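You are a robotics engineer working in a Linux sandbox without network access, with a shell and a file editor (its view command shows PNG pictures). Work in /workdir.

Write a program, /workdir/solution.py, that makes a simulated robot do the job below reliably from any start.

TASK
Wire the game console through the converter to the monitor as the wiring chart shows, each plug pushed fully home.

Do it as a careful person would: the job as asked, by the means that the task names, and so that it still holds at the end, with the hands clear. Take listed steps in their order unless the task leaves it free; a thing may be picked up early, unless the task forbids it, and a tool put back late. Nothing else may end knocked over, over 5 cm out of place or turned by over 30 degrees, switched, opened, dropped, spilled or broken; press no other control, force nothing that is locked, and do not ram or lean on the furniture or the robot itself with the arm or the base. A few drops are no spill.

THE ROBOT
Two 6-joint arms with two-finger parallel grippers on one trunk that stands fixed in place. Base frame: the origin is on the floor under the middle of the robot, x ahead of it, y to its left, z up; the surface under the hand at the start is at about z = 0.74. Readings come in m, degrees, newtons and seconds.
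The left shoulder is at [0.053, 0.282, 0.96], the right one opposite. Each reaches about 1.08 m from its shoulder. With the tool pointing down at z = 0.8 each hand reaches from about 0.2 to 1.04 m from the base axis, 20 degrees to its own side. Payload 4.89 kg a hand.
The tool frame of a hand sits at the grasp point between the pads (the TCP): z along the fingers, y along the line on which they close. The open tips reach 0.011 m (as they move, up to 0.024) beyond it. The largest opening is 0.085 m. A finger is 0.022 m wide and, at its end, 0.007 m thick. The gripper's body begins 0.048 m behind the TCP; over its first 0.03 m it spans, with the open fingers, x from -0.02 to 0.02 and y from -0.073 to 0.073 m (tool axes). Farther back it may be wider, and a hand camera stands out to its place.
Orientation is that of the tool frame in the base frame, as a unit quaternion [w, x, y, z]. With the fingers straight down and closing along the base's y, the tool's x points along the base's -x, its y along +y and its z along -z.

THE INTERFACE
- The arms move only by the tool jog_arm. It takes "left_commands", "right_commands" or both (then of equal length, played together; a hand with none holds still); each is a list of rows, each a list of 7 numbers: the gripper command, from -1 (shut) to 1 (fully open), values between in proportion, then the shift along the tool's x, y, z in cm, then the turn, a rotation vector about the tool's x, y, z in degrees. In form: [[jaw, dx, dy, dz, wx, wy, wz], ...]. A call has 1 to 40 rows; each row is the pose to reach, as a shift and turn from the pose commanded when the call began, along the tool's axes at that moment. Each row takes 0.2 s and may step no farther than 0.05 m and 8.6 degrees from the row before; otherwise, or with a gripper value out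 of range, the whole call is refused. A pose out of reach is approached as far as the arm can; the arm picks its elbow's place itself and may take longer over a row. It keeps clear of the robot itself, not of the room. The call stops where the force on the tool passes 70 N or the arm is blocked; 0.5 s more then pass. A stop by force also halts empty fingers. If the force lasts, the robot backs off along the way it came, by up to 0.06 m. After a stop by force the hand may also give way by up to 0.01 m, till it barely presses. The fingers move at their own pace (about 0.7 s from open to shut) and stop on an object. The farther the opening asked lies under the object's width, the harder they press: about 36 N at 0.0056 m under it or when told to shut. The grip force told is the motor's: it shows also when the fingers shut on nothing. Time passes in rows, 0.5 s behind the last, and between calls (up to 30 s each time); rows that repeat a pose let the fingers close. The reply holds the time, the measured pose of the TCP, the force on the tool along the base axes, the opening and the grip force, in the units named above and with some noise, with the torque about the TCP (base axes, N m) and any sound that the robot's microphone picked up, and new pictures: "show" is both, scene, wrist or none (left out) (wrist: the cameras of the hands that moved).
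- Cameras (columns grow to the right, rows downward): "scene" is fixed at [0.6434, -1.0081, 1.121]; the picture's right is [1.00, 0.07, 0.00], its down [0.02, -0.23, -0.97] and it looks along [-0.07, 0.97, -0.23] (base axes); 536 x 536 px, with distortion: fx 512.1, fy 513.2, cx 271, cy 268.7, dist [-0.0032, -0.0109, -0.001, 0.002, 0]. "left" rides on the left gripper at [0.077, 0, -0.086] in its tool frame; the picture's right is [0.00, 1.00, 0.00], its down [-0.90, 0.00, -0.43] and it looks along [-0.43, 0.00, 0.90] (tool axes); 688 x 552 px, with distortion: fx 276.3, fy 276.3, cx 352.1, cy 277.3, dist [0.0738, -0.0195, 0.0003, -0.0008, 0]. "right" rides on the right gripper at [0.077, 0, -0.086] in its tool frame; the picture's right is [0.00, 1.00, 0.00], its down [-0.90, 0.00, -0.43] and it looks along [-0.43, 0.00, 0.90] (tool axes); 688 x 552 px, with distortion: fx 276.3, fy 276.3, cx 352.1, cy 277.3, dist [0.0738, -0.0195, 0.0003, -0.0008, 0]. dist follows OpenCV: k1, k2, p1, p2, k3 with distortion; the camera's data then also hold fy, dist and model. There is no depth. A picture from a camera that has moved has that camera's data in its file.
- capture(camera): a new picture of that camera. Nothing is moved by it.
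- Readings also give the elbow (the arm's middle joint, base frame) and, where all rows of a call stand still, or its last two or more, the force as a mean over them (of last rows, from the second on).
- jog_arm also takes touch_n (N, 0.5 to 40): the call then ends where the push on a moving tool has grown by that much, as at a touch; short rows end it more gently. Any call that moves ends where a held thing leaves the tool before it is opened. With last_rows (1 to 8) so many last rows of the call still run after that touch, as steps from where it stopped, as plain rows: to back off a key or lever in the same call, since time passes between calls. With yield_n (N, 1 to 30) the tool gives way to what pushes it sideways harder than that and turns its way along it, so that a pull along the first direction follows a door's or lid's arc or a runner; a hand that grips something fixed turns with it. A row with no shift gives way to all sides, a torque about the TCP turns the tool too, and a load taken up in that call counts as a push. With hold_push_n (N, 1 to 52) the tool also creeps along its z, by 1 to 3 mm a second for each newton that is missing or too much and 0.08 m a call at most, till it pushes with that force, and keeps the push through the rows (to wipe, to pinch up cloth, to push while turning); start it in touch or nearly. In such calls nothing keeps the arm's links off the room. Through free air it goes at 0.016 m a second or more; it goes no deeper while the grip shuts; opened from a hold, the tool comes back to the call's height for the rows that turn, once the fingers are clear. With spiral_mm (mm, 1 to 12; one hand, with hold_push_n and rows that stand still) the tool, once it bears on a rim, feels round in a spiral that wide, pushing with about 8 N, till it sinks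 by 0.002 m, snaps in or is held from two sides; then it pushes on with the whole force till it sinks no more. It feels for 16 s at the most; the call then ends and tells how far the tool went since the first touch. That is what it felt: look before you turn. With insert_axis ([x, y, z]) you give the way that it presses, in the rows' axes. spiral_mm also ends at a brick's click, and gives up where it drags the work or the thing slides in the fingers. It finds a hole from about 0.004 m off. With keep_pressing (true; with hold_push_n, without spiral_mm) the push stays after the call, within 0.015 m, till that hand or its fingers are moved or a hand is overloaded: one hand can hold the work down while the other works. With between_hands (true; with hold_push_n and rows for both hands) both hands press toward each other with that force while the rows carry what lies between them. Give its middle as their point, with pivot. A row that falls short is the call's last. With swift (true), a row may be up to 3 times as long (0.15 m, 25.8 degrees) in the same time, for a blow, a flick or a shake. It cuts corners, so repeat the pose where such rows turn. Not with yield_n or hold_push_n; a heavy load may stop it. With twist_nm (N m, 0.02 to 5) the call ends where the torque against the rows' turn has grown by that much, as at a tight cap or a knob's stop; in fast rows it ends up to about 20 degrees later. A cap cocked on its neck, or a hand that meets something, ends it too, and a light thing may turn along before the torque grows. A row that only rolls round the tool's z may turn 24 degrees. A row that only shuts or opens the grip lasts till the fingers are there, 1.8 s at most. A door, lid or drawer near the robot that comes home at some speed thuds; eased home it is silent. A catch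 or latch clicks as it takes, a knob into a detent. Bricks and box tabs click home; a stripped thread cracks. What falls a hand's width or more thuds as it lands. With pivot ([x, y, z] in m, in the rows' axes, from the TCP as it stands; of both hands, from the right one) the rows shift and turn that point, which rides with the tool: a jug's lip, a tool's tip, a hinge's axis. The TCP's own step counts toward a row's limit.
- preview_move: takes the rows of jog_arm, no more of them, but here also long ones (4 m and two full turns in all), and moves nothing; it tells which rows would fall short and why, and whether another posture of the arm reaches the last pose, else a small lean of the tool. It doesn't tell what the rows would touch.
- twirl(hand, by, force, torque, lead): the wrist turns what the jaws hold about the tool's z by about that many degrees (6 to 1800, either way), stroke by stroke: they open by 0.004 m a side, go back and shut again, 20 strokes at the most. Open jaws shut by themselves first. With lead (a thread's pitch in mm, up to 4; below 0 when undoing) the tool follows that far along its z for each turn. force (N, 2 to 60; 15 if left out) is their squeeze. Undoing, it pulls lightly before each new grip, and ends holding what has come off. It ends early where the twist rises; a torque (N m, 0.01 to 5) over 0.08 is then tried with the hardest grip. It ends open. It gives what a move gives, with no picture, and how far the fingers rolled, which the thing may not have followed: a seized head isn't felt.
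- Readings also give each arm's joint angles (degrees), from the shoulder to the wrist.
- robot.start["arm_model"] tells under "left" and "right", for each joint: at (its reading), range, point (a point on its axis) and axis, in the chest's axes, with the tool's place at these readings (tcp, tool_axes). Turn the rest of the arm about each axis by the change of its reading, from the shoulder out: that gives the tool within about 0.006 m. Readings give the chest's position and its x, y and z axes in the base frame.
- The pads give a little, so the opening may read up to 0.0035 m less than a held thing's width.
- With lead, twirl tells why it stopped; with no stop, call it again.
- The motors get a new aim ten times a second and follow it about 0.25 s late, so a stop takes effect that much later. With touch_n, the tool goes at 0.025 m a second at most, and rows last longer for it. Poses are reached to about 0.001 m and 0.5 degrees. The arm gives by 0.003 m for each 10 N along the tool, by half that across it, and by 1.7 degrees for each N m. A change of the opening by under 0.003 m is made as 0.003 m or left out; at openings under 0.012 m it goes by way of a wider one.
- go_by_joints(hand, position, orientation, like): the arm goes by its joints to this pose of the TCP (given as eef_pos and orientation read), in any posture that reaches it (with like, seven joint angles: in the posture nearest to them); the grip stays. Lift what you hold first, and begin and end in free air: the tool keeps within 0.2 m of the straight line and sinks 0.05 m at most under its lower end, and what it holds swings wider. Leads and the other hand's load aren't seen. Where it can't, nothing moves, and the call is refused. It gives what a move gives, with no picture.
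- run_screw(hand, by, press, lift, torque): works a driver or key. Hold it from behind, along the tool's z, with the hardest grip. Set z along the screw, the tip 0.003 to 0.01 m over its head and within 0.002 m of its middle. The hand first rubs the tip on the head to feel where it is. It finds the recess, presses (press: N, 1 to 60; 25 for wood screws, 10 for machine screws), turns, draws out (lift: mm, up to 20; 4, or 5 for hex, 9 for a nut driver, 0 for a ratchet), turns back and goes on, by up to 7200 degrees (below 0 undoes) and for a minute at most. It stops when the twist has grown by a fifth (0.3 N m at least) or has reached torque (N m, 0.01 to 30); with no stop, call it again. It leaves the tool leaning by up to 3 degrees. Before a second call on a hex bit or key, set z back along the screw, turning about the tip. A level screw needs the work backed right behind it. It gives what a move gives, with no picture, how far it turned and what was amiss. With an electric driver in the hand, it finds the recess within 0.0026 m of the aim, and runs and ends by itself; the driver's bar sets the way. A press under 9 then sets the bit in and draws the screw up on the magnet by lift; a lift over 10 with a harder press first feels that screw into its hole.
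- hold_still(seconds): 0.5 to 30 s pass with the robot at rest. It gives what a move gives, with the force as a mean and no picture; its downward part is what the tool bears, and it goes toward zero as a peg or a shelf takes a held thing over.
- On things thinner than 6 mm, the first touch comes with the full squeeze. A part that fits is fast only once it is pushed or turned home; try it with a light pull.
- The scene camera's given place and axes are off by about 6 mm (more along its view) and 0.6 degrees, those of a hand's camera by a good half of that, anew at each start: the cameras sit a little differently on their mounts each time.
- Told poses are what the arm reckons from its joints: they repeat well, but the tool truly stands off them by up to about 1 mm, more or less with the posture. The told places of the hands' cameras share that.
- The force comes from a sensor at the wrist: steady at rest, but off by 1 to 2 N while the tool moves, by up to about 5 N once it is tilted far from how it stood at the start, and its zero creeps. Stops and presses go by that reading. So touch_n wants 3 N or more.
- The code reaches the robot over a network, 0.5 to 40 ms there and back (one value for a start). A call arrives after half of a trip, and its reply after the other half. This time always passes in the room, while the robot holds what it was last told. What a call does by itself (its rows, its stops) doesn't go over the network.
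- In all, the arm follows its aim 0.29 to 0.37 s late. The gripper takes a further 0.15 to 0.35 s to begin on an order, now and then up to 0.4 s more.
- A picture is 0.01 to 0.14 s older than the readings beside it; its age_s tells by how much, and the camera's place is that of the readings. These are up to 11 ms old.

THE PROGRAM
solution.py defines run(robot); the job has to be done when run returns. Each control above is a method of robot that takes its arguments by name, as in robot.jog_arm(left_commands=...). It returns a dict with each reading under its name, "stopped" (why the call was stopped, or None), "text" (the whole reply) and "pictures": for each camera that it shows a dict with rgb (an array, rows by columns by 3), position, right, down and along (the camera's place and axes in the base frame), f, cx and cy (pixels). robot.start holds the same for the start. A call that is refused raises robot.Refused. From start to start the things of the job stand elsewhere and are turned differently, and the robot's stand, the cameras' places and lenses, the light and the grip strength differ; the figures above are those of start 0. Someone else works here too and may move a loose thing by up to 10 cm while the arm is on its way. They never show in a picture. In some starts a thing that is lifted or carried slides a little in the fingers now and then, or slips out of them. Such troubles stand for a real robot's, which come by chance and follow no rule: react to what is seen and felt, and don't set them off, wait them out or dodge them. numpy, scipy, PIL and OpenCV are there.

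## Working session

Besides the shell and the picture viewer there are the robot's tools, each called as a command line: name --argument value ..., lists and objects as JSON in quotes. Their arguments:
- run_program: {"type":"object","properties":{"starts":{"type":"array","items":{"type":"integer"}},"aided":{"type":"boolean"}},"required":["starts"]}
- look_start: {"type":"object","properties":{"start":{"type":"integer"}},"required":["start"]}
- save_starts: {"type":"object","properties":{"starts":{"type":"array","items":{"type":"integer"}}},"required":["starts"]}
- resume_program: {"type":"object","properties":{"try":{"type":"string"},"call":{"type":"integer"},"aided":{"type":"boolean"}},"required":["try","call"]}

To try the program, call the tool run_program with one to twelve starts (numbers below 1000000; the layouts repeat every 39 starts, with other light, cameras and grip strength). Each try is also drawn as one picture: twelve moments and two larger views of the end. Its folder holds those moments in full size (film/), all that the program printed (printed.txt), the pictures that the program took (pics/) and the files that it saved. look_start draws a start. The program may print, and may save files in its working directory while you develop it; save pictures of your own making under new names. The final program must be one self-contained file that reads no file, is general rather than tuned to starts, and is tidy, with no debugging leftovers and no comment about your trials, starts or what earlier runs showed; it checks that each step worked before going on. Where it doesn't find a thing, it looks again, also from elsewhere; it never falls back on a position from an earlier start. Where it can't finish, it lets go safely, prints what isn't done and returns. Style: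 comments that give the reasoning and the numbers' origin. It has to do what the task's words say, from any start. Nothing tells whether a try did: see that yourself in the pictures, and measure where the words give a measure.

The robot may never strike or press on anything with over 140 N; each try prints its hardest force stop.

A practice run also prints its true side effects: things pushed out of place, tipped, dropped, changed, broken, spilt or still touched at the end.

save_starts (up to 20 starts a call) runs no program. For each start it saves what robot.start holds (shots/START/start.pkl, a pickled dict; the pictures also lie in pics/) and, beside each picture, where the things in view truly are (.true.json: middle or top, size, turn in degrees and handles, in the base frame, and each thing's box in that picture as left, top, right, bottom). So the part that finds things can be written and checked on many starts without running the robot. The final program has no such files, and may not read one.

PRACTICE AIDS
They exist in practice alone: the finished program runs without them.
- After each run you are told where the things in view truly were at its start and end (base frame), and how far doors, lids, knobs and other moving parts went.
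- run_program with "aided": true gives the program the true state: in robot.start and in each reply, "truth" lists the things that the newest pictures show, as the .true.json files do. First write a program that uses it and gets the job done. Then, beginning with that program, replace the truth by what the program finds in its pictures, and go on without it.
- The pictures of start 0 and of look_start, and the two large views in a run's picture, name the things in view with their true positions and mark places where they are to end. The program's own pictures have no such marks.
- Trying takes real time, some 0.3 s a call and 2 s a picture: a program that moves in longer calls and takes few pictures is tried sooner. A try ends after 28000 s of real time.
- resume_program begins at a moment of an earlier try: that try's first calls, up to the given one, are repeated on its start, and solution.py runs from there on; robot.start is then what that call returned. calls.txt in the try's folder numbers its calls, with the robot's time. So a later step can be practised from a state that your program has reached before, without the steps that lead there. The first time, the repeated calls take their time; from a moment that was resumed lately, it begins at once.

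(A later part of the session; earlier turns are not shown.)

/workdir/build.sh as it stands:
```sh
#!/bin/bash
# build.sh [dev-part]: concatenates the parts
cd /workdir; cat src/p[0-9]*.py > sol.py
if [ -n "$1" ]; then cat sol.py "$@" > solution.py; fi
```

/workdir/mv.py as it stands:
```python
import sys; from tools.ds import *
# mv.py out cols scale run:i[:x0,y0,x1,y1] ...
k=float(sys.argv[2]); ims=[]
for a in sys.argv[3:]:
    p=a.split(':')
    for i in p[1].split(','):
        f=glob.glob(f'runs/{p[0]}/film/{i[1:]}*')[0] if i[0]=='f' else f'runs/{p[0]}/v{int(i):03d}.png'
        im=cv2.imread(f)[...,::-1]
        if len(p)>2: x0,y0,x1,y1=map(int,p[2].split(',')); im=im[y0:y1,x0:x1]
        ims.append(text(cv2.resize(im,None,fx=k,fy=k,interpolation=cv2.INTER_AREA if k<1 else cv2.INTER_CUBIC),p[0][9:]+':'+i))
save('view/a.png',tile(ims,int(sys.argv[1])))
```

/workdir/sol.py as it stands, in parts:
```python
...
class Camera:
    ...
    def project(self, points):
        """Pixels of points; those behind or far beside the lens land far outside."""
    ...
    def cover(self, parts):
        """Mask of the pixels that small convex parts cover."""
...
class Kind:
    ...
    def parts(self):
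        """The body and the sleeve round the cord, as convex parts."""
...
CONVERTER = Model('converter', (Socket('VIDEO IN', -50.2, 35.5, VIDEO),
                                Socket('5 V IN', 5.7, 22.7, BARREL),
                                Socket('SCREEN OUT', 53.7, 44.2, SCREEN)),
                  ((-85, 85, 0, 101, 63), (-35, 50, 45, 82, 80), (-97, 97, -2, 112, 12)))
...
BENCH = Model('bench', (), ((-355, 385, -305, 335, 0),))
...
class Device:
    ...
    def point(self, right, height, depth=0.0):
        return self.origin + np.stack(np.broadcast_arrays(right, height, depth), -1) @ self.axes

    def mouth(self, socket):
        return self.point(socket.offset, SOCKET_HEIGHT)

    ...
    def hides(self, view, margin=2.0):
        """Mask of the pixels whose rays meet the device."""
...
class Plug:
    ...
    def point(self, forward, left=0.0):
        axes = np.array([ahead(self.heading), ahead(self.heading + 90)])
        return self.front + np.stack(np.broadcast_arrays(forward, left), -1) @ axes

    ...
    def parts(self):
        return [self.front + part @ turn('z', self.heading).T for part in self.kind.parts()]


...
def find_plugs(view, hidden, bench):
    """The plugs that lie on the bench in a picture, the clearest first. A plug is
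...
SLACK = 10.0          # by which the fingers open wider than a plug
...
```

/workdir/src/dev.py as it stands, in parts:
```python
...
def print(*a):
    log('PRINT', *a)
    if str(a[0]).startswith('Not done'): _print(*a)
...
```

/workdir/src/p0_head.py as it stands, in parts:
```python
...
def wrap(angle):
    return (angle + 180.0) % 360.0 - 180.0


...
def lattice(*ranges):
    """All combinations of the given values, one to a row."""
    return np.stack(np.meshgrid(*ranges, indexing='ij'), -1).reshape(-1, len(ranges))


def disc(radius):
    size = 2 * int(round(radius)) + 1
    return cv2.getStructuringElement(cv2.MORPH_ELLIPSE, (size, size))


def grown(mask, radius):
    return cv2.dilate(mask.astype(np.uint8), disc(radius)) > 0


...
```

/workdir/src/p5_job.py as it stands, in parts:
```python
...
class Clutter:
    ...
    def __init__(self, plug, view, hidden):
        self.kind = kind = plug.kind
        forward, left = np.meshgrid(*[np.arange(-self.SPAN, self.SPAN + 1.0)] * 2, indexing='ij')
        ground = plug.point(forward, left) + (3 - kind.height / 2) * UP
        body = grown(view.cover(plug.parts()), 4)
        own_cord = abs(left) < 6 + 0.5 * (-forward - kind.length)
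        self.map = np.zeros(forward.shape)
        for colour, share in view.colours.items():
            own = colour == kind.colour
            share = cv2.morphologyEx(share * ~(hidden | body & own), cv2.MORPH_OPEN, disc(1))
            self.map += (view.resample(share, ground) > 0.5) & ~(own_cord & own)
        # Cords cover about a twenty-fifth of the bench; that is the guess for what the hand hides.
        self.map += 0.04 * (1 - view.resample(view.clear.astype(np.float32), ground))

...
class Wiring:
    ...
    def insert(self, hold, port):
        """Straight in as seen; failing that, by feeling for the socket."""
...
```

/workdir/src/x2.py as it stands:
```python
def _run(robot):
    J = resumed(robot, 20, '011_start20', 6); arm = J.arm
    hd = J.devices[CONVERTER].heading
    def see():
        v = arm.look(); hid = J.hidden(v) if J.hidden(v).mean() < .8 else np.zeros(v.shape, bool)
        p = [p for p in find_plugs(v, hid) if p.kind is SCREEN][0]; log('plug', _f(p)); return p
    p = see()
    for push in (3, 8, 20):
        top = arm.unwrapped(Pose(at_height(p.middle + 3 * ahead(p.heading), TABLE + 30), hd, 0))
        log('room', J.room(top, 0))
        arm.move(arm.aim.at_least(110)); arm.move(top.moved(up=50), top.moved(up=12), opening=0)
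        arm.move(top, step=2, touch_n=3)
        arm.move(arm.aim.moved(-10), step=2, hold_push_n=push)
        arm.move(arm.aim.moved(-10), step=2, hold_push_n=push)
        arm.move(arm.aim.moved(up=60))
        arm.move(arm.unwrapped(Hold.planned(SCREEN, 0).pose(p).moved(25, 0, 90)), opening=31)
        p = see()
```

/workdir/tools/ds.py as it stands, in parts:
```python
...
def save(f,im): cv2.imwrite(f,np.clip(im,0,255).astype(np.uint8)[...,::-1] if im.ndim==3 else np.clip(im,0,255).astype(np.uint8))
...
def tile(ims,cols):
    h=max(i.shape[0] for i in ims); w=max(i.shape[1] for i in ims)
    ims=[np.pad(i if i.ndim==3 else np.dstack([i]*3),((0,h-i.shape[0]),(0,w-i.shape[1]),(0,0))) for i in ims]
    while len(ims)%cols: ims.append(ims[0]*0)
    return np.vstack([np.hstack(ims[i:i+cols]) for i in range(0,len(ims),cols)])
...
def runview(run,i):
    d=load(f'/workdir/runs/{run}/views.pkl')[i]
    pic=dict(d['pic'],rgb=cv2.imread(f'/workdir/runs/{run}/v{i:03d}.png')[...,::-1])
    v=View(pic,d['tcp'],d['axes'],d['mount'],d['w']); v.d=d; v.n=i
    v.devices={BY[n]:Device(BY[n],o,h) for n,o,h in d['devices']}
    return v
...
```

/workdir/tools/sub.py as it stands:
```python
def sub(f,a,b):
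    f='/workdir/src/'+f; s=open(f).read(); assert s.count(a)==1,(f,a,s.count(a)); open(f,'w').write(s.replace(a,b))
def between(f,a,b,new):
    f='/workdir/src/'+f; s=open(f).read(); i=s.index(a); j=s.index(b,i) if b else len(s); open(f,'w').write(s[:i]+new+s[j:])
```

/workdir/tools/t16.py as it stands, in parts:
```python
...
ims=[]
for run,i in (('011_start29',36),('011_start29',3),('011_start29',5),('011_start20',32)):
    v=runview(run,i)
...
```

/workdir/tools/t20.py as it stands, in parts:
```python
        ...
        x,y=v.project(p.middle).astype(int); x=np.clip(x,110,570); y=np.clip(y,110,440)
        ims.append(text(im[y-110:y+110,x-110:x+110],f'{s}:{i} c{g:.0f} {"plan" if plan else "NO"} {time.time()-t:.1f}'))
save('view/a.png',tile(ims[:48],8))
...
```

View /workdir/view/a.png

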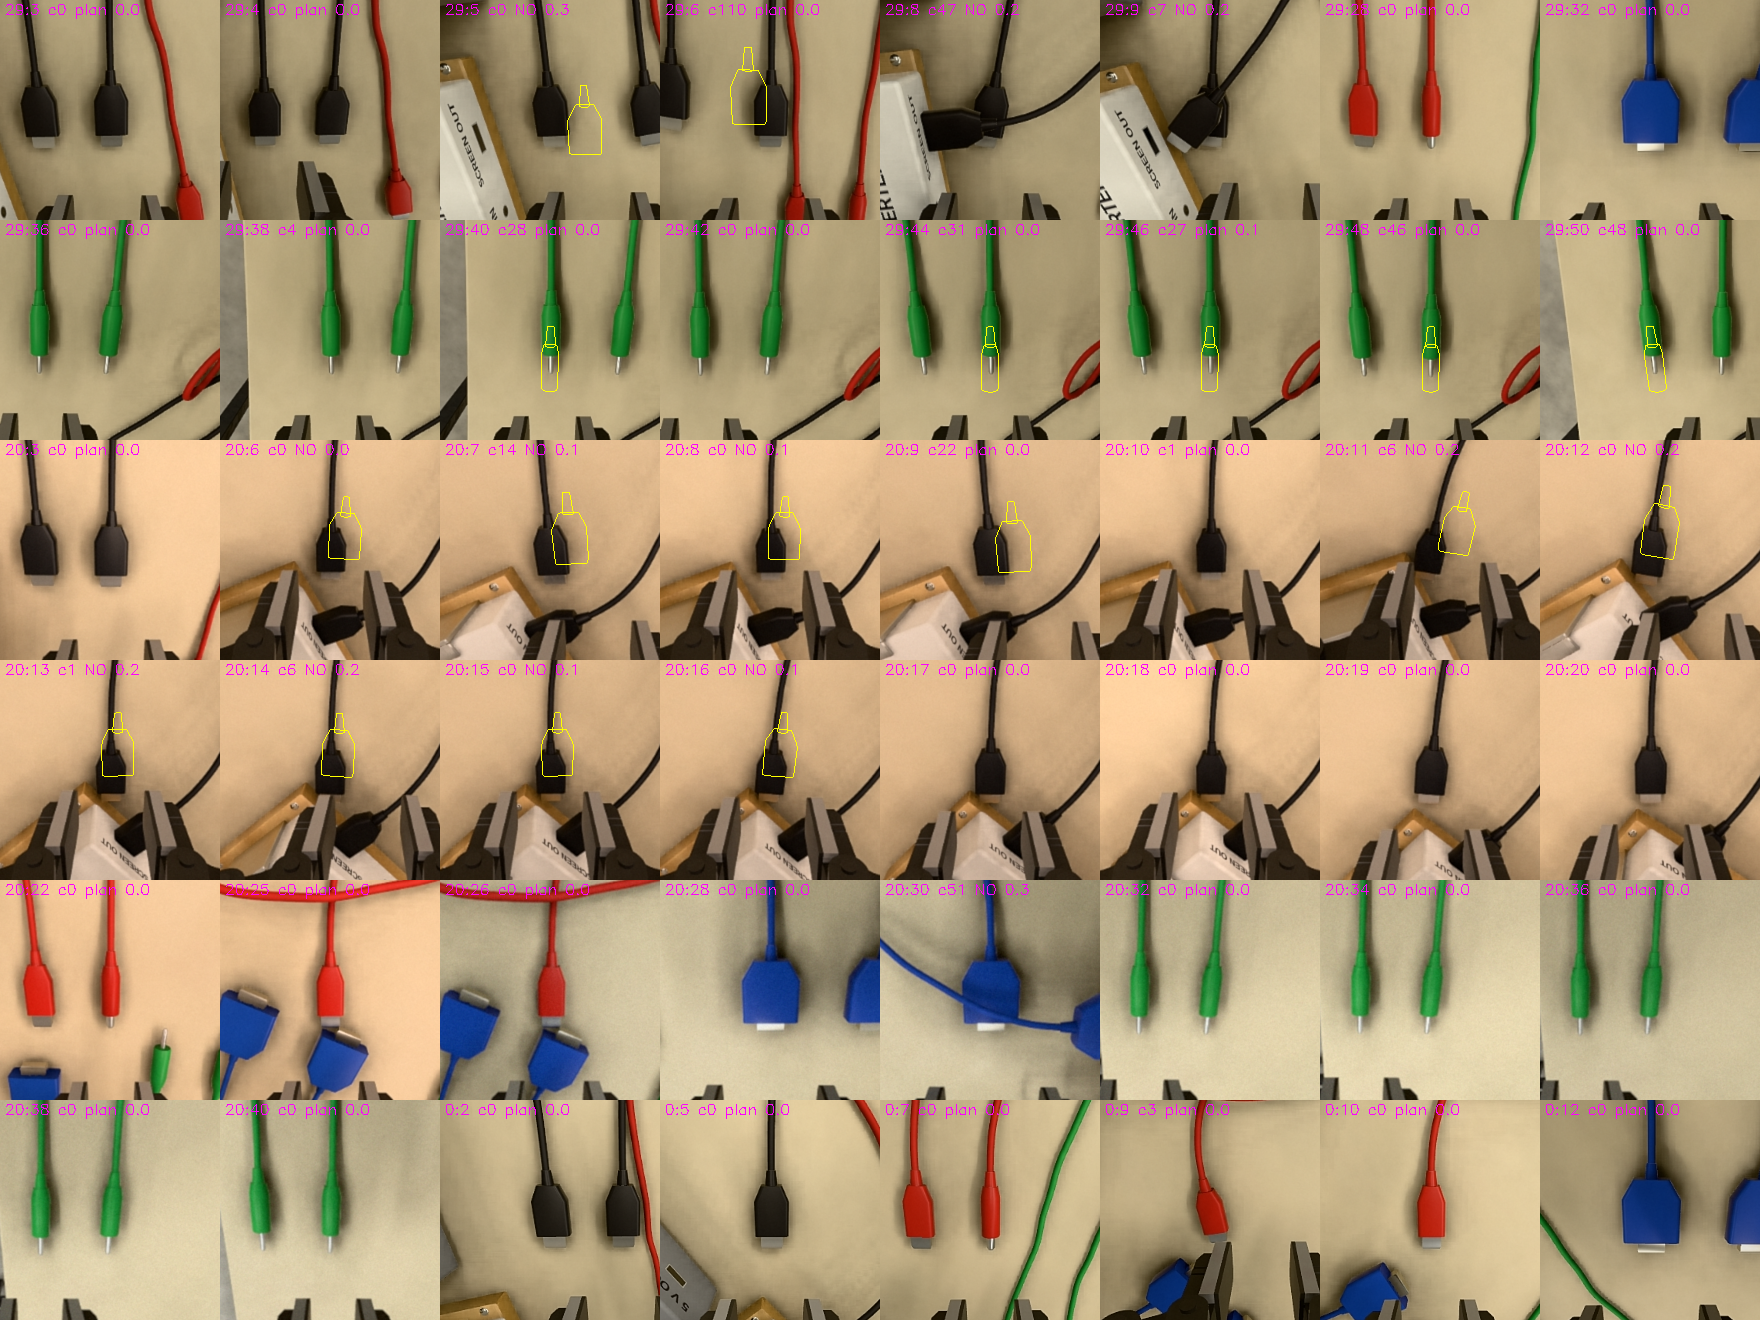

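```bash
cd /workdir && cat > tools/t21.py <<'E'
from ds import *
ims=[]
for run,i in (('011_start29',48),('011_start29',44),('011_start29',6),('011_start20',9),('011_start20',7)):
    v=runview(run,i)
    P=find_plugs(v,np.any([d.hides(v) for d in v.devices.values()],0),replace(v.devices[CONVERTER],model=BENCH)); d=v.d
    p=[p for p in P if abs(p.kind.width+SLACK-d['w'])<3 and abs(wrap(p.heading-d['pose'][1]))<15 and np.linalg.norm((p.middle-v.tcp)[:2])<70][0]
    x,y=v.project(p.middle).astype(int)
    c=v.rgb[y-50:y+50,x-50:x+50]; b=v.colours['black'][y-50:y+50,x-50:x+50]
    ims+= [cv2.resize(c,None,fx=3,fy=3),cv2.resize(b*255,None,fx=3,fy=3)]
    print(np.round(v.rgb[y,x-30:x+30:2].mean(1)).astype(int).tolist())
save('view/a.png',tile(ims,6))
E
python tools/t21.py
```

```text
[148, 145, 143, 139, 137, 130, 124, 115, 107, 101, 96, 68, 64, 79, 77, 69, 58, 49, 37, 26, 53, 28, 35, 47, 63, 78, 108, 137, 141, 146]
[143, 142, 139, 135, 133, 127, 120, 111, 107, 103, 94, 63, 66, 82, 75, 68, 52, 43, 32, 24, 54, 34, 40, 52, 67, 86, 113, 138, 140, 141]
[125, 102, 95, 82, 72, 60, 57, 14, 10, 15, 15, 17, 19, 21, 23, 24, 25, 26, 26, 28, 28, 30, 34, 25, 67, 47, 35, 30, 65, 80]
[154, 145, 137, 129, 123, 110, 101, 33, 22, 23, 23, 25, 24, 25, 27, 27, 30, 31, 31, 30, 31, 29, 51, 22, 96, 114, 122, 132, 136, 141]
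[156, 150, 142, 135, 125, 114, 105, 45, 20, 25, 23, 24, 25, 26, 26, 29, 30, 32, 31, 32, 31, 31, 47, 23, 88, 108, 116, 126, 132, 138]
```

View /workdir/view/a.png

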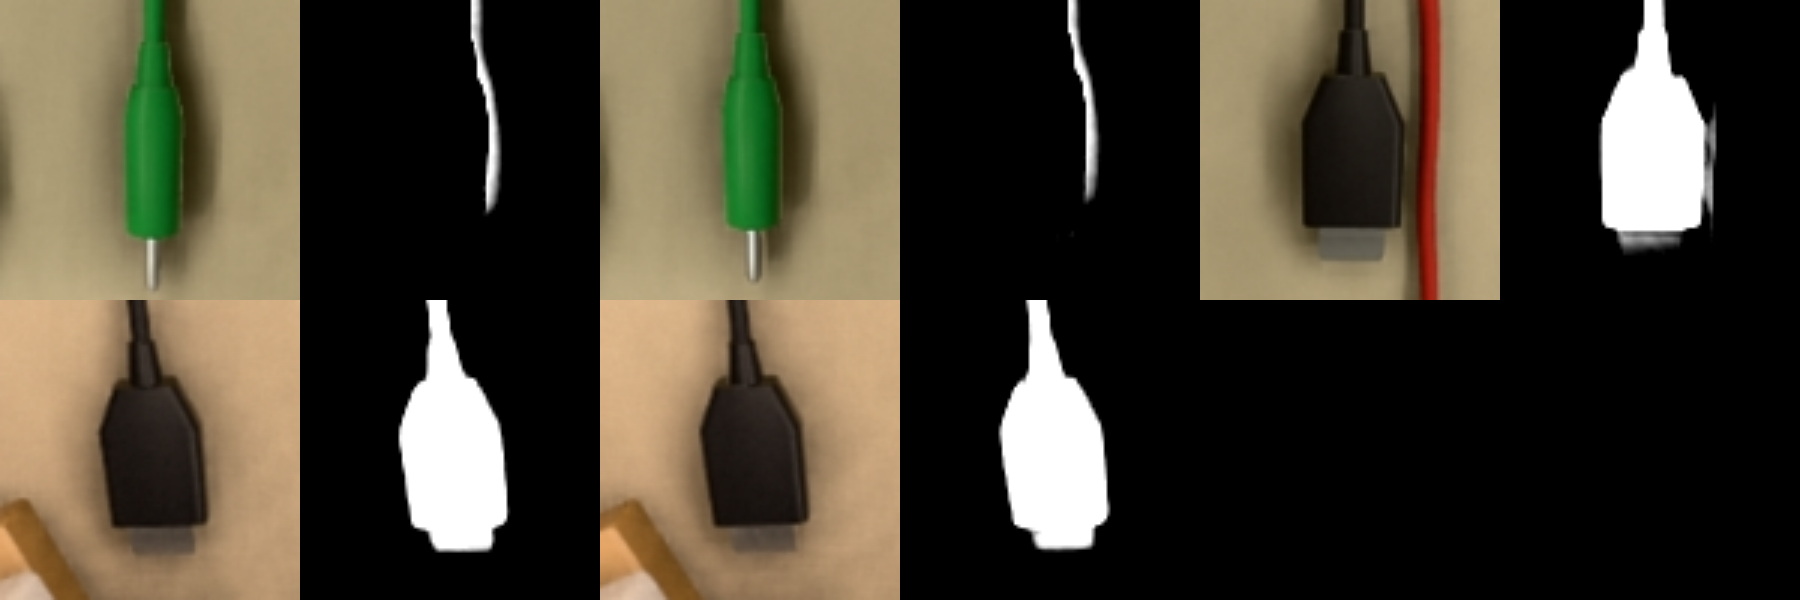

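```bash
cd /workdir && python - <<'E'
import sys; sys.path.insert(0,'tools')
from sub import *
sub('p5_job.py',"""        body = grown(view.cover(plug.parts()), 4)
""","""        tip = plug.point(*lattice([0, kind.tip], [-kind.mouth[0] / 2, kind.mouth[0] / 2]).T)
        body = grown(view.cover([*plug.parts(), tip]), 4)
""")
sub('p5_job.py',"""            share = cv2.morphologyEx(share * ~(hidden | body & own), cv2.MORPH_OPEN, disc(1))
""","""            itself = body & (own or colour == 'black')   # its shadow and tip can look black
            share = cv2.morphologyEx(share * ~(hidden | itself), cv2.MORPH_OPEN, disc(1))
""")
E
./build.sh src/dev.py; sed -i 's/ims.append(text(im\[y-110/if g>10: ims.append(text(im[y-110/' tools/t20.py; python tools/t20.py 011_start29 011_start20 011_start0 011_start30 011_start17 011_start3 011_start24 011_start14
```

```text
17
```

View /workdir/view/a.png

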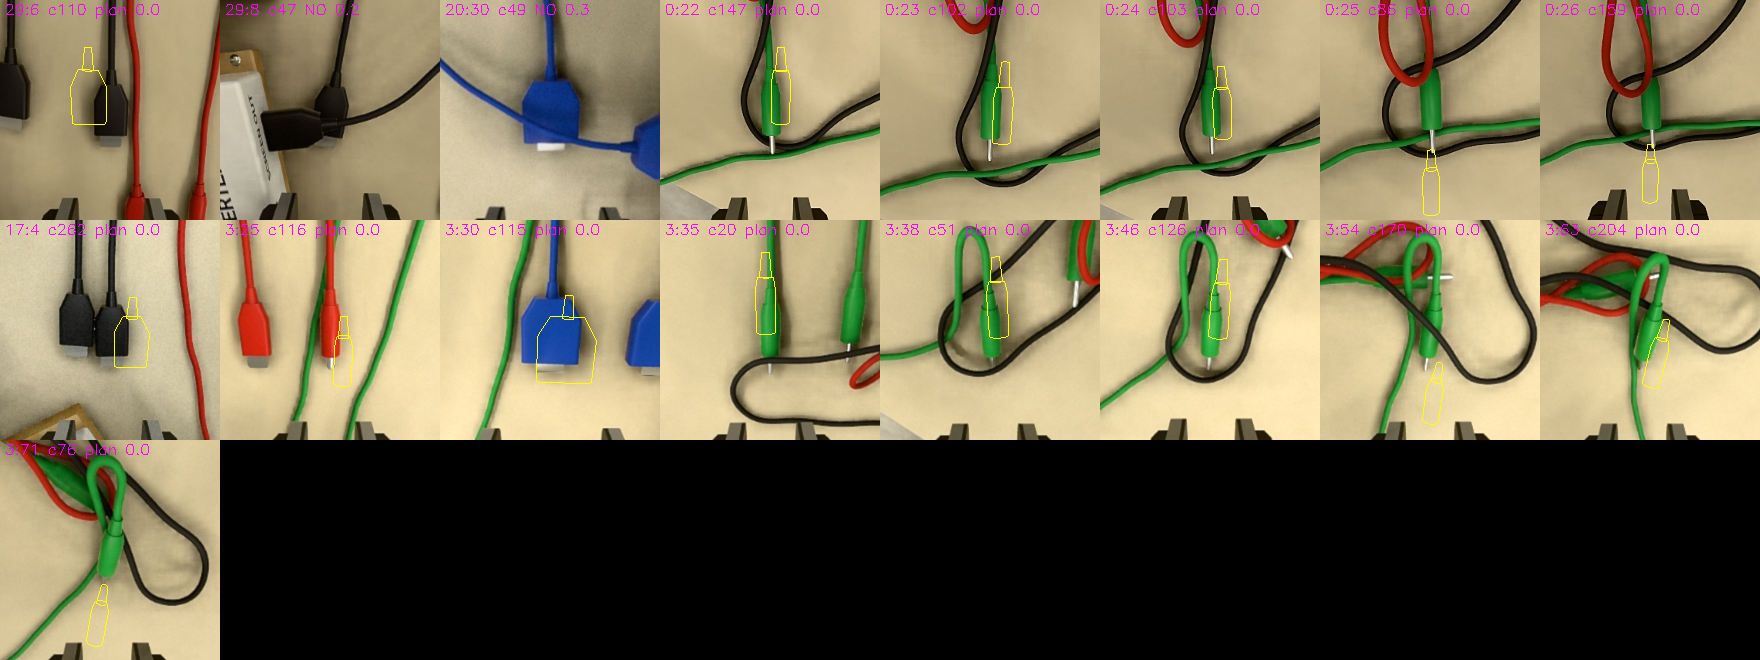

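run_program --starts '[0,3,14,20,24,29,30,7]'

```text
start 0: the program ran to its end; ended at 865 s after 348 calls; force stops 0; side effects: none; picture: runs/014_start0/film.png
truly, at the start (base frame, m): video lead middle [0.488, 0.18, 0.743]; video lead plug middle [0.479, 0.04, 0.747], turned -171.0 degrees; video lead plug middle [0.542, 0.05, 0.747], turned -171.0 degrees; sound lead middle [0.493, -0.089, 0.742]; sound lead plug middle [0.614, -0.259, 0.746], turned -162.0 degrees; sound lead plug middle [0.655, -0.246, 0.746], turned -162.0 degrees; power lead middle [0.688, -0.153, 0.742]; power lead plug middle [0.584, -0.095, 0.746], turned 65.0 degrees; power lead plug middle [0.603, -0.056, 0.745], turned 65.0 degrees; screen lead middle [0.818, -0.242, 0.742]; screen lead plug middle [0.724, -0.135, 0.745], turned 32.0 degrees; screen lead plug middle [0.762, -0.112, 0.745], turned 32.0 degrees; light switch rocker middle [0.837, 0.342, 1.193], turned to 7.0 degrees (shut -7.0, open 7.0); game console middle [0.602, 0.251, 0.774], turned -41.0 degrees; door lever middle [0.573, 0.66, 1.021], turned to -0.0 degrees (shut 0.0, open 40.0)
truly, at the end (base frame, m): video lead middle [0.507, 0.107, 0.753]; video lead plug middle [0.579, 0.089, 0.773], turned 147.0 degrees; video lead plug middle [0.55, 0.043, 0.747], turned 26.0 degrees; sound lead middle [0.648, -0.182, 0.749]; sound lead plug middle [0.911, -0.207, 0.774], turned -51.0 degrees; sound lead plug middle [0.529, 0.13, 0.774], turned -32.0 degrees; power lead middle [0.653, -0.104, 0.756]; power lead plug middle [0.691, 0.01, 0.774], turned -45.0 degrees; power lead plug middle [0.804, -0.077, 0.774], turned -51.0 degrees; screen lead middle [0.693, -0.168, 0.756];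 screen lead plug middle [0.725, -0.024, 0.774], turned -45.0 degrees; screen lead plug middle [0.875, -0.165, 0.774], turned -51.0 degrees; door lever middle [0.573, 0.66, 1.021], turned to -0.0 degrees (shut 0.0, open 40.0); door middle [0.369, 0.864, 0.999], turned to 0.0 degrees (shut 0.0, open 100.0)
truly, parts that move: light switch rocker turns from -7 (shut) to 7 (open) degrees: 7 at the start, 7 to 7 on the way, 7 at the end; door lever turns from 0 (shut) to 40 (open) degrees: -0 at the start, -0 to -0 on the way, -0 at the end; door turns from 0 (shut) to 100 (open) degrees: 0 at the start, 0 to 0 on the way, 0 at the end
Not done: no plug in converter VIDEO IN
t 864.8 seated 7

start 3: the program ran to its end; ended at 479 s after 180 calls; force stops 1, the hardest at 70 N; side effects: none; picture: runs/014_start3/film.png
truly, at the start (base frame, m): video lead middle [0.387, 0.224, 0.742]; video lead plug middle [0.488, 0.127, 0.747], turned -121.0 degrees; video lead plug middle [0.521, 0.182, 0.747], turned -121.0 degrees; sound lead middle [0.502, 0.036, 0.742]; sound lead plug middle [0.642, -0.139, 0.746], turned -136.0 degrees; sound lead plug middle [0.672, -0.109, 0.746], turned -133.0 degrees; power lead middle [0.694, -0.079, 0.743]; power lead plug middle [0.579, -0.028, 0.746], turned 56.0 degrees; power lead plug middle [0.604, 0.009, 0.745], turned 56.0 degrees; screen lead middle [0.885, -0.127, 0.742]; screen lead plug middle [0.769, -0.046, 0.745], turned 46.0 degrees; screen lead plug middle [0.799, -0.014, 0.745], turned 46.0 degrees; game console middle [0.626, 0.332, 0.774], turned -41.0 degrees
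truly, at the end (base frame, m): video lead middle [0.521, 0.054, 0.752]; video lead plug middle [0.649, 0.117, 0.774], turned -45.0 degrees; video lead plug middle [0.574, 0.186, 0.774], turned -41.0 degrees; sound lead middle [0.644, -0.073, 0.751]; sound lead plug middle [0.934, -0.106, 0.774], turned -47.0 degrees; sound lead plug middle [0.53, 0.233, 0.774], turned -41.0 degrees; power lead middle [0.66, -0.018, 0.759]; power lead plug middle [0.691, 0.081, 0.774], turned -46.0 degrees; power lead plug middle [0.818, 0.016, 0.774], turned -47.0 degrees; screen lead middle [0.734, -0.113, 0.753]; screen lead plug middle [0.725, 0.046, 0.774], turned -45.0 degrees; screen lead plug middle [0.895, -0.067, 0.774], turned -47.0 degrees; door middle [0.369, 0.935, 0.999], turned to 0.0 degrees (shut 0.0, open 100.0)
truly, parts that move: door turns from 0 (shut) to 100 (open) degrees: 0 at the start, 0 to 0 on the way, 0 at the end; door lever turns from 0 (shut) to 40 (open) degrees: -0 at the start, -0 to -0 on the way, -0 at the end
t 478.6 seated 8

start 14: the program ran to its end; ended at 897 s after 339 calls; force stops 0; side effects: none; picture: runs/014_start14/film.png
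truly, at the start (base frame, m): video lead middle [0.571, 0.33, 0.742]; video lead plug middle [0.553, 0.191, 0.747], turned -174.0 degrees; video lead plug middle [0.617, 0.197, 0.747], turned -174.0 degrees; sound lead middle [0.452, 0.262, 0.739]; sound lead plug middle [0.538, 0.056, 0.746], turned -151.0 degrees; sound lead plug middle [0.576, 0.077, 0.746], turned -151.0 degrees; power lead middle [0.642, -0.103, 0.742]; power lead plug middle [0.633, 0.024, 0.746], turned -6.0 degrees; power lead plug middle [0.676, 0.019, 0.745], turned -6.0 degrees; screen lead middle [0.782, -0.259, 0.742]; screen lead plug middle [0.712, -0.136, 0.745], turned 21.0 degrees; screen lead plug middle [0.753, -0.121, 0.745], turned 21.0 degrees; rig monitor middle [0.896, -0.099, 0.852], turned -109.0 degrees
truly, at the end (base frame, m): video lead middle [0.552, 0.136, 0.754]; video lead plug middle [0.691, 0.074, 0.774], turned -90.0 degrees; video lead plug middle [0.678, 0.185, 0.774], turned -93.0 degrees; sound lead middle [0.555, -0.018, 0.753]; sound lead plug middle [0.759, -0.271, 0.774], turned -103.0 degrees; sound lead plug middle [0.688, 0.248, 0.774], turned -93.0 degrees; power lead middle [0.65, -0.126, 0.749]; power lead plug middle [0.631, 0.011, 0.748], turned -19.0 degrees; power lead plug middle [0.796, -0.107, 0.774], turned -103.0 degrees; screen lead middle [0.609, -0.151, 0.752]; screen lead plug middle [0.696, -0.03, 0.774], turned -90.0 degrees; screen lead plug middle [0.77, -0.216, 0.774], turned -104.0 degrees
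truly, parts that move: light switch rocker turns from -7 (shut) to 7 (open) degrees: 7 at the start, 7 to 7 on the way, 7 at the end
Not done: no plug in converter 5 V IN
t 896.6 seated 7

start 20: the program ran to its end; ended at 743 s after 267 calls; force stops 0; side effects: none; picture: runs/014_start20/film.png
truly, at the start (base frame, m): video lead middle [0.475, 0.086, 0.743]; video lead plug middle [0.548, -0.033, 0.747], turned -135.0 degrees; video lead plug middle [0.594, 0.012, 0.747], turned -135.0 degrees; sound lead middle [0.338, 0.031, 0.74]; sound lead plug middle [0.475, -0.145, 0.746], turned -136.0 degrees; sound lead plug middle [0.507, -0.115, 0.746], turned -136.0 degrees; power lead middle [0.673, -0.193, 0.742]; power lead plug middle [0.567, -0.124, 0.746], turned 47.0 degrees; power lead plug middle [0.598, -0.092, 0.745], turned 47.0 degrees; screen lead middle [0.847, -0.165, 0.742]; screen lead plug middle [0.72, -0.102, 0.745], turned 55.0 degrees; screen lead plug middle [0.746, -0.066, 0.745], turned 55.0 degrees; game console middle [0.667, 0.293, 0.774], turned -45.0 degrees; light switch rocker middle [0.837, 0.342, 1.193], turned to 7.0 degrees (shut -7.0, open 7.0); door lever middle [0.573, 0.66, 1.021], turned to -0.0 degrees (shut 0.0, open 40.0)
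truly, at the end (base frame, m): video lead middle [0.52, 0.021, 0.754]; video lead plug middle [0.649, 0.046, 0.774], turned -45.0 degrees; video lead plug middle [0.604, 0.152, 0.774], turned -45.0 degrees; sound lead middle [0.701, -0.071, 0.758]; sound lead plug middle [1.0, -0.091, 0.774], turned -40.0 degrees; sound lead plug middle [0.564, 0.202, 0.774], turned -45.0 degrees; power lead middle [0.737, -0.088, 0.756]; power lead plug middle [0.691, 0.01, 0.774], turned -45.0 degrees; power lead plug middle [0.871, 0.016, 0.774], turned -40.0 degrees; screen lead middle [0.835, -0.183, 0.749]; screen lead plug middle [0.755, -0.063, 0.746], turned -20.0 degrees; screen lead plug middle [0.956, -0.057, 0.774], turned -40.0 degrees; door lever middle [0.573, 0.66, 1.021], turned to -0.0 degrees (shut 0.0, open 40.0); door middle [0.369, 0.864, 0.999], turned to 0.0 degrees (shut 0.0, open 100.0)
truly, parts that move: light switch rocker turns from -7 (shut) to 7 (open) degrees: 7 at the start, 7 to 7 on the way, 7 at the end; door lever turns from 0 (shut) to 40 (open) degrees: -0 at the start, -0 to -0 on the way, -0 at the end; door turns from 0 (shut) to 100 (open) degrees: 0 at the start, 0 to 0 on the way, 0 at the end
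Not done: no plug in converter SCREEN OUT
t 742.7 seated 7

start 24: the program ran to its end; ended at 623 s after 246 calls; force stops 0; side effects: none; picture: runs/014_start24/film.png
truly, at the start (base frame, m): video lead middle [0.441, 0.126, 0.743]; video lead plug middle [0.475, -0.01, 0.747], turned -153.0 degrees; video lead plug middle [0.532, 0.02, 0.747], turned -153.0 degrees; sound lead middle [0.485, -0.258, 0.598]; sound lead plug middle [0.604, -0.249, 0.747], turned -80.0 degrees; sound lead plug middle [0.59, -0.214, 0.747], turned -73.0 degrees; power lead middle [0.682, -0.187, 0.742]; power lead plug middle [0.578, -0.114, 0.746], turned 45.0 degrees; power lead plug middle [0.61, -0.083, 0.745], turned 45.0 degrees; screen lead middle [0.834, -0.213, 0.742]; screen lead plug middle [0.717, -0.133, 0.745], turned 46.0 degrees; screen lead plug middle [0.747, -0.101, 0.745], turned 46.0 degrees; light switch rocker middle [0.837, 0.342, 1.193], turned to 7.0 degrees (shut -7.0, open 7.0); game console middle [0.661, 0.29, 0.774], turned -43.0 degrees; door lever middle [0.573, 0.66, 1.021], turned to -0.0 degrees (shut 0.0, open 40.0); rig monitor middle [0.934, -0.05, 0.852], turned -81.0 degrees
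truly, at the end (base frame, m): video lead middle [0.519, 0.02, 0.753]; video lead plug middle [0.649, 0.046, 0.774], turned -45.0 degrees; video lead plug middle [0.604, 0.147, 0.774], turned -43.0 degrees; sound lead middle [0.592, -0.103, 0.751]; sound lead plug middle [0.897, -0.188, 0.774], turned -72.0 degrees; sound lead plug middle [0.562, 0.195, 0.774], turned -43.0 degrees; power lead middle [0.702, -0.099, 0.759]; power lead plug middle [0.691, 0.01, 0.774], turned -45.0 degrees; power lead plug middle [0.844, -0.029, 0.774], turned -72.0 degrees; screen lead middle [0.715, -0.174, 0.752]; screen lead plug middle [0.725, -0.024, 0.774], turned -45.0 degrees; screen lead plug middle [0.878, -0.135, 0.774], turned -72.0 degrees; door lever middle [0.573, 0.66, 1.021], turned to -0.0 degrees (shut 0.0, open 40.0); door middle [0.369, 0.864, 0.999], turned to 0.0 degrees (shut 0.0, open 100.0)
truly, parts that move: light switch rocker turns from -7 (shut) to 7 (open) degrees: 7 at the start, 7 to 7 on the way, 7 at the end; door lever turns from 0 (shut) to 40 (open) degrees: -0 at the start, -0 to -0 on the way, -0 at the end; door turns from 0 (shut) to 100 (open) degrees: 0 at the start, 0 to 0 on the way, 0 at the end
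Not done: no plug in monitor INPUT B
t 622.6 seated 7

start 29: the program ran to its end; ended at 479 s after 173 calls; force stops 0; side effects: none; picture: runs/014_start29/film.png
truly, at the start (base frame, m): video lead middle [0.462, 0.239, 0.742]; video lead plug middle [0.545, 0.126, 0.747], turned -130.0 degrees; video lead plug middle [0.586, 0.175, 0.747], turned -130.0 degrees; sound lead middle [0.527, -0.027, 0.742]; sound lead plug middle [0.689, -0.181, 0.746], turned -128.0 degrees; sound lead plug middle [0.716, -0.147, 0.746], turned -128.0 degrees; power lead middle [0.746, -0.067, 0.742]; power lead plug middle [0.637, -0.005, 0.746], turned 50.0 degrees; power lead plug middle [0.665, 0.029, 0.745], turned 50.0 degrees; screen lead middle [0.851, -0.093, 0.742]; screen lead plug middle [0.75, 0.007, 0.745], turned 37.0 degrees; screen lead plug middle [0.786, 0.033, 0.745], turned 37.0 degrees; game console middle [0.717, 0.365, 0.774], turned -41.0 degrees; light switch rocker middle [0.908, 0.413, 1.193], turned to 7.0 degrees (shut -7.0, open 7.0)
truly, at the end (base frame, m): video lead middle [0.592, 0.081, 0.754]; video lead plug middle [0.719, 0.117, 0.774], turned -45.0 degrees; video lead plug middle [0.664, 0.22, 0.774], turned -41.0 degrees; sound lead middle [0.671, -0.052, 0.753]; sound lead plug middle [0.969, -0.152, 0.774], turned -47.0 degrees; sound lead plug middle [0.62, 0.266, 0.774], turned -41.0 degrees; power lead middle [0.717, -0.054, 0.756]; power lead plug middle [0.762, 0.08, 0.774], turned -45.0 degrees; power lead plug middle [0.851, -0.032, 0.774], turned -47.0 degrees; screen lead middle [0.767, -0.121, 0.755]; screen lead plug middle [0.796, 0.046, 0.774], turned -45.0 degrees; screen lead plug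 middle [0.928, -0.114, 0.774], turned -46.0 degrees; door lever middle [0.644, 0.731, 1.021], turned to -0.0 degrees (shut 0.0, open 40.0); door middle [0.44, 0.935, 0.999], turned to 0.0 degrees (shut 0.0, open 100.0)
truly, parts that move: light switch rocker turns from -7 (shut) to 7 (open) degrees: 7 at the start, 7 to 7 on the way, 7 at the end; door lever turns from 0 (shut) to 40 (open) degrees: -0 at the start, -0 to -0 on the way, -0 at the end; door turns from 0 (shut) to 100 (open) degrees: 0 at the start, 0 to 0 on the way, 0 at the end
t 479.3 seated 8

start 30: the program ran to its end; ended at 315 s after 118 calls; force stops 0; side effects: none; picture: runs/014_start30/film.png
truly, at the start (base frame, m): video lead middle [0.45, -0.056, 0.742]; video lead plug middle [0.414, -0.191, 0.747], turned 178.0 degrees; video lead plug middle [0.478, -0.193, 0.747], turned 178.0 degrees; sound lead middle [0.226, -0.311, 0.737]; sound lead plug middle [0.263, -0.529, 0.746], turned -162.0 degrees; sound lead plug middle [0.307, -0.52, 0.746], turned -160.0 degrees; power lead middle [0.442, -0.477, 0.742]; power lead plug middle [0.365, -0.376, 0.746], turned 27.0 degrees; power lead plug middle [0.404, -0.356, 0.745], turned 27.0 degrees; screen lead middle [0.638, -0.663, 0.742]; screen lead plug middle [0.543, -0.557, 0.745], turned 33.0 degrees; screen lead plug middle [0.58, -0.533, 0.745], turned 33.0 degrees; game console middle [0.649, -0.163, 0.774], turned -96.0 degrees; light switch rocker middle [0.834, -0.25, 1.193], turned to 7.0 degrees (shut -7.0, open 7.0); door lever middle [0.872, 0.162, 1.021], turned to -0.0 degrees (shut 0.0, open 40.0); rig monitor middle [0.717, -0.524, 0.852], turned -91.0 degrees
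truly, at the end (base frame, m): video lead middle [0.363, -0.261, 0.752]; video lead plug middle [0.491, -0.326, 0.772], turned -90.0 degrees; video lead plug middle [0.5, -0.205, 0.774], turned -96.0 degrees; sound lead middle [0.226, -0.311, 0.737]; sound lead plug middle [0.263, -0.529, 0.746], turned -162.0 degrees; sound lead plug middle [0.307, -0.52, 0.746], turned -160.0 degrees; power lead middle [0.468, -0.483, 0.754]; power lead plug middle [0.496, -0.382, 0.774], turned -90.0 degrees; power lead plug middle [0.626, -0.5, 0.774], turned -88.0 degrees; screen lead middle [0.455, -0.577, 0.752]; screen lead plug middle [0.495, -0.43, 0.774], turned -89.0 degrees; screen lead plug middle [0.628, -0.611, 0.774], turned -90.0 degrees
truly, parts that move: light switch rocker turns from -7 (shut) to 7 (open) degrees: 7 at the start, 7 to 7 on the way, 7 at the end; door lever turns from 0 (shut) to 40 (open) degrees: -0 at the start, -0 to -0 on the way, -0 at the end
Not done: no plug in monitor SOUND IN, console SOUND OUT
t 314.7 seated 6

start 7: the program ran to its end; ended at 855 s after 322 calls; force stops 0; side effects: none; picture: runs/014_start7/film.png
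truly, at the start (base frame, m): video lead middle [0.543, 0.242, 0.742]; video lead plug middle [0.555, 0.102, 0.747], turned -162.0 degrees; video lead plug middle [0.616, 0.121, 0.747], turned -162.0 degrees; sound lead middle [0.553, -0.047, 0.742]; sound lead plug middle [0.669, -0.238, 0.746], turned -143.0 degrees; sound lead plug middle [0.705, -0.212, 0.746], turned -144.0 degrees; power lead middle [0.683, -0.167, 0.743]; power lead plug middle [0.604, -0.069, 0.746], turned 27.0 degrees; power lead plug middle [0.642, -0.047, 0.745], turned 29.0 degrees; screen lead middle [0.761, -0.131, 0.742]; screen lead plug middle [0.69, -0.008, 0.745], turned 21.0 degrees; screen lead plug middle [0.731, 0.007, 0.745], turned 21.0 degrees; light switch rocker middle [0.908, 0.342, 1.193], turned to 7.0 degrees (shut -7.0, open 7.0); game console middle [0.725, 0.283, 0.774], turned -43.0 degrees; door lever middle [0.644, 0.66, 1.021], turned to -0.0 degrees (shut 0.0, open 40.0)
truly, at the end (base frame, m): video lead middle [0.591, 0.008, 0.75]; video lead plug middle [0.719, 0.045, 0.771], turned -43.0 degrees; video lead plug middle [0.667, 0.14, 0.774], turned -43.0 degrees; sound lead middle [0.711, -0.127, 0.753]; sound lead plug middle [1.006, -0.192, 0.774], turned -39.0 degrees; sound lead plug middle [0.625, 0.189, 0.774], turned -44.0 degrees; power lead middle [0.623, 0.04, 0.759]; power lead plug middle [0.76, 0.01, 0.774], turned -49.0 degrees; power lead plug middle [0.705, 0.057, 0.747], turned 49.0 degrees; screen lead middle [0.785, -0.177, 0.753]; screen lead plug middle [0.788, -0.022, 0.773], turned -66.0 degrees; screen lead plug middle [0.961, -0.159, 0.774], turned -39.0 degrees; door middle [0.44, 0.864, 0.999], turned to 0.0 degrees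 (shut 0.0, open 100.0); door lever middle [0.644, 0.66, 1.021], turned to -0.0 degrees (shut 0.0, open 40.0)
truly, parts that move: light switch rocker turns from -7 (shut) to 7 (open) degrees: 7 at the start, 7 to 7 on the way, 7 at the end; door lever turns from 0 (shut) to 40 (open) degrees: -0 at the start, -0 to -0 on the way, -0 at the end; door turns from 0 (shut) to 100 (open) degrees: 0 at the start, 0 to 0 on the way, 0 at the end
Not done: no plug in monitor 5 V OUT
t 855.5 seated 7
```

```bash
cd /workdir; for s in 0 3 14 20 24 29 30 7; do echo "== $s"; ./sm 014_start$s; done
```

```text
== 0
[5]mon SOUND IN v2 c0 OK [18]mon INPUT B v4 c0 OK [31]con SCREEN OUT v6 c110 SLIDE v7 c14 SLIDE v8 c0 OK [60]mon 5 V OUT v10 c0 OK [72]con 5 V IN v12 c0 OK [85]con VIDEO IN v14 c0 OK [99]con VIDEO OUT v16 c5 [108]'pop'! [116]the cord is caught [120]check  -> True [120]con VIDEO OUT v21 c0 SLIDE v22 c0 SLIDE v23 c0 OK [150]con SOUND OUT v25 c20 SLIDE v26 c16 SLIDE v27 c8 OK [177]con VIDEO IN v29 c41 noslide [179]the hand cannot get at its plug [179]con VIDEO IN v30 c40 noslide [181]the hand cannot get at its plug [181]con VIDEO IN v31 c43 SLIDE v32 c38 SLIDE v33 c184 SLIDE v34 c100 [206]'pop'! [212]SHORT! [215]the cord is caught [221]check  -> True [221]con VIDEO OUT v45 c4 SLIDE v46 v47 c0 [258]the plug slipped in the fingers [258]con VIDEO IN v56 c95 SLIDE [278]SHORT! v57 c249 SLIDE v58 c146 SLIDE v59 c147 [298]the fingers did not get down round the plug [298]con VIDEO IN v60 c133 SLIDE v61 c139 SLIDE v62 c140 SLIDE v63 c143 [324]the fingers did not get down round the plug [324]con VIDEO OUT v64 c0 [334]MISS OK [343]next_port  -> None [348]no plug in converter VIDEO IN 
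== 3
[5]mon SOUND IN v2 c0 OK [18]mon INPUT B v4 c0 SLIDE v5 c0 OK [40]con SCREEN OUT v7 v8 c0 OK [55]mon 5 V OUT v10 c0 OK [68]con 5 V IN v12 c120 SLIDE v13 c143 SLIDE [84]passed! v14 c137 SLIDE v15 c148 OK [107]con VIDEO IN v17 c0 OK [120]con VIDEO OUT v19 v20 c0 OK [135]con SOUND OUT v22 c123 SLIDE v23 c25 SLIDE v24 c34 SLIDE v25 c20 OK [175]check  -> True 
== 14
[21]SHORT! [22]SHORT! [27]mon SOUND IN v7 c0 OK [39]mon INPUT B v9 c0 SLIDE v10 v11 c0 SLIDE v12 v13 c58 SLIDE v14 c29 OK [77]con SOUND OUT v16 c0 OK [90]con VIDEO OUT v18 c0 OK [102]con VIDEO IN v20 c349 SLIDE [108]SHORT! v21 v22 c362 SLIDE [117]SHORT! v23 v24 c287 SLIDE v25 c0 OK [140]mon 5 V OUT v27 c0 SLIDE v28 v29 c0 SLIDE v30 c0 SLIDE v31 c8 OK [176]con 5 V IN v33 c0 [186]MISS [192]SHORT! [193]MISS [199]the plug did not go in [199]con 5 V IN v36 c0 [209]MISS [216]MISS [222]the plug did not go in [222]con 5 V IN v39 c0 [232]MISS [239]MISS [245]the plug did not go in [245]con 5 V IN v42 c0 [255]MISS [262]MISS [268]the plug did not go in [268]con 5 V IN v45 c0 [278]MISS [285]MISS [291]the plug did not go in [291]con 5 V IN v48 c0 [301]MISS [307]SHORT! [308]MISS [314]the plug did not go in [314]con SCREEN OUT v51 c42 SLIDE v52 c0 OK [334]next_port  -> None [339]no plug in converter 5 V IN 
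== 20
[11]mon SOUND IN v3 c0 OK [24]con VIDEO OUT v5 c0 OK [37]con VIDEO IN v7 c111 SLIDE v8 c0 OK [56]con SOUND OUT v10 c90 SLIDE v11 c0 OK [75]mon INPUT B v13 c0 SLIDE v14 c0 OK [97]mon 5 V OUT v16 c190 SLIDE v17 c53 SLIDE v18 c9 OK [128]con 5 V IN v20 v21 c150 SLIDE v22 c0 OK [151]con SCREEN OUT v24 c0 [161]MISS [167]SHORT! [168]MISS [169]SHORT! [174]the plug did not go in [174]con SCREEN OUT v27 v28 c82 SLIDE v29 c6 [195]the plug slipped in the fingers [195]con SCREEN OUT v31 c0 [205]MISS [211]SHORT! [212]MISS [218]the plug did not go in [218]con SCREEN OUT v34 c0 [230]the plug slipped in the fingers [230]con SCREEN OUT v36 c0 [240]MISS [247]MISS [253]the plug did not go in [253]con SCREEN OUT v39 c0 [262]the plug slipped in the fingers [262]next_port  -> None [267]no plug in converter SCREEN OUT 
== 24
[13]mon SOUND IN v3 c0 [23]MISS [30]MISS [36]the plug did not go in [36]con VIDEO OUT v6 c0 OK [48]con VIDEO IN v8 c0 OK [60]mon SOUND IN v10 c0 OK [73]con SOUND OUT v12 c0 OK [85]mon INPUT B v14 c0 OK [98]mon 5 V OUT v16 c0 OK [111]con 5 V IN v18 c0 OK [123]con SCREEN OUT v20 c176 SLIDE [130]SHORT! v21 v22 c64 SLIDE v23 c19 SLIDE v24 c0 OK [171]check  -> True [171]mon INPUT B [185]its plug is not in sight [185]mon INPUT B [199]its plug is not in sight [199]mon INPUT B [213]its plug is not in sight [213]mon INPUT B [227]its plug is not in sight [227]mon INPUT B [241]its plug is not in sight [241]next_port  -> None [246]no plug in monitor INPUT B 
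== 29
[7]mon SOUND IN v3 c0 OK [20]mon INPUT B v5 c1 SLIDE [27]SHORT! v6 v7 c77 SLIDE [38]SHORT! v8 c171 SLIDE v9 c12 OK [61]mon 5 V OUT v11 c0 OK [73]con SCREEN OUT v13 v14 [77]its plug is not in sight [77]con 5 V IN v15 c0 OK [89]con VIDEO IN v17 c0 OK [101]con VIDEO OUT v19 v20 c0 OK [115]con SOUND OUT v23 c121 SLIDE v24 c80 SLIDE v25 c23 SLIDE v26 c8 OK [150]con SCREEN OUT v28 c0 OK [168]check  -> True 
== 30
[11]mon SOUND IN v3 c0 noslide [13]the hand cannot get at its plug [13]mon SOUND IN v4 c0 noslide [15]the hand cannot get at its plug [15]mon SOUND IN v5 c0 noslide [17]the hand cannot get at its plug [17]mon SOUND IN v6 c0 noslide [19]the hand cannot get at its plug [19]mon SOUND IN v7 c0 noslide [21]the hand cannot get at its plug [21]mon INPUT B v8 c0 SLIDE v9 c0 OK [44]con SCREEN OUT v11 c0 OK [57]mon 5 V OUT v13 c0 OK [70]con 5 V IN v15 c0 OK [83]con VIDEO IN v17 c0 OK [96]con VIDEO OUT v19 v20 c0 OK [111]mon SOUND IN v22 c0 noslide [113]the hand cannot get at its plug [113]next_port  -> None [118]SHORT! [118]no plug in monitor SOUND IN, console SOUND OUT 
== 7
[7]mon SOUND IN v3 c0 OK [20]mon INPUT B v5 c0 SLIDE v6 c0 OK [40]mon 5 V OUT v8 c0 OK [52]con SCREEN OUT v10 c0 OK [65]con 5 V IN v12 c0 OK [77]con VIDEO IN v14 c0 OK [89]con VIDEO OUT v16 v17 c0 OK [103]con SOUND OUT v19 v20 c78 SLIDE v21 c3 [124]the plug slipped in the fingers [124]con SOUND OUT v23 v24 c140 SLIDE v25 c98 SLIDE v26 c16 SLIDE v27 c0 [154]'pop'! [157]MISS [164]MISS [170]the plug did not go in [176]check  -> True [176]mon 5 V OUT v40 v41 [194]its plug is not in sight [194]con SOUND OUT v42 c84 SLIDE [201]SHORT! v43 v44 c72 SLIDE v45 c65 SLIDE v46 c18 OK [230]mon 5 V OUT v55 v56 [249]its plug is not in sight [249]mon 5 V OUT v64 v65 [267]its plug is not in sight [267]mon 5 V OUT v73 c103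 SLIDE [287]SHORT! v74 c100 SLIDE [294]SHORT! v75 v76 v77 [301]its plug is not in sight [301]mon 5 V OUT v85 [317]its plug is not in sight [317]next_port  -> None [322]no plug in monitor 5 V OUT 
```

```bash
cd /workdir && python mv.py 4 0.68 014_start0:14,16,18,19,20,21,25,28,29,31,33,34 
```

```text
(no output)
```

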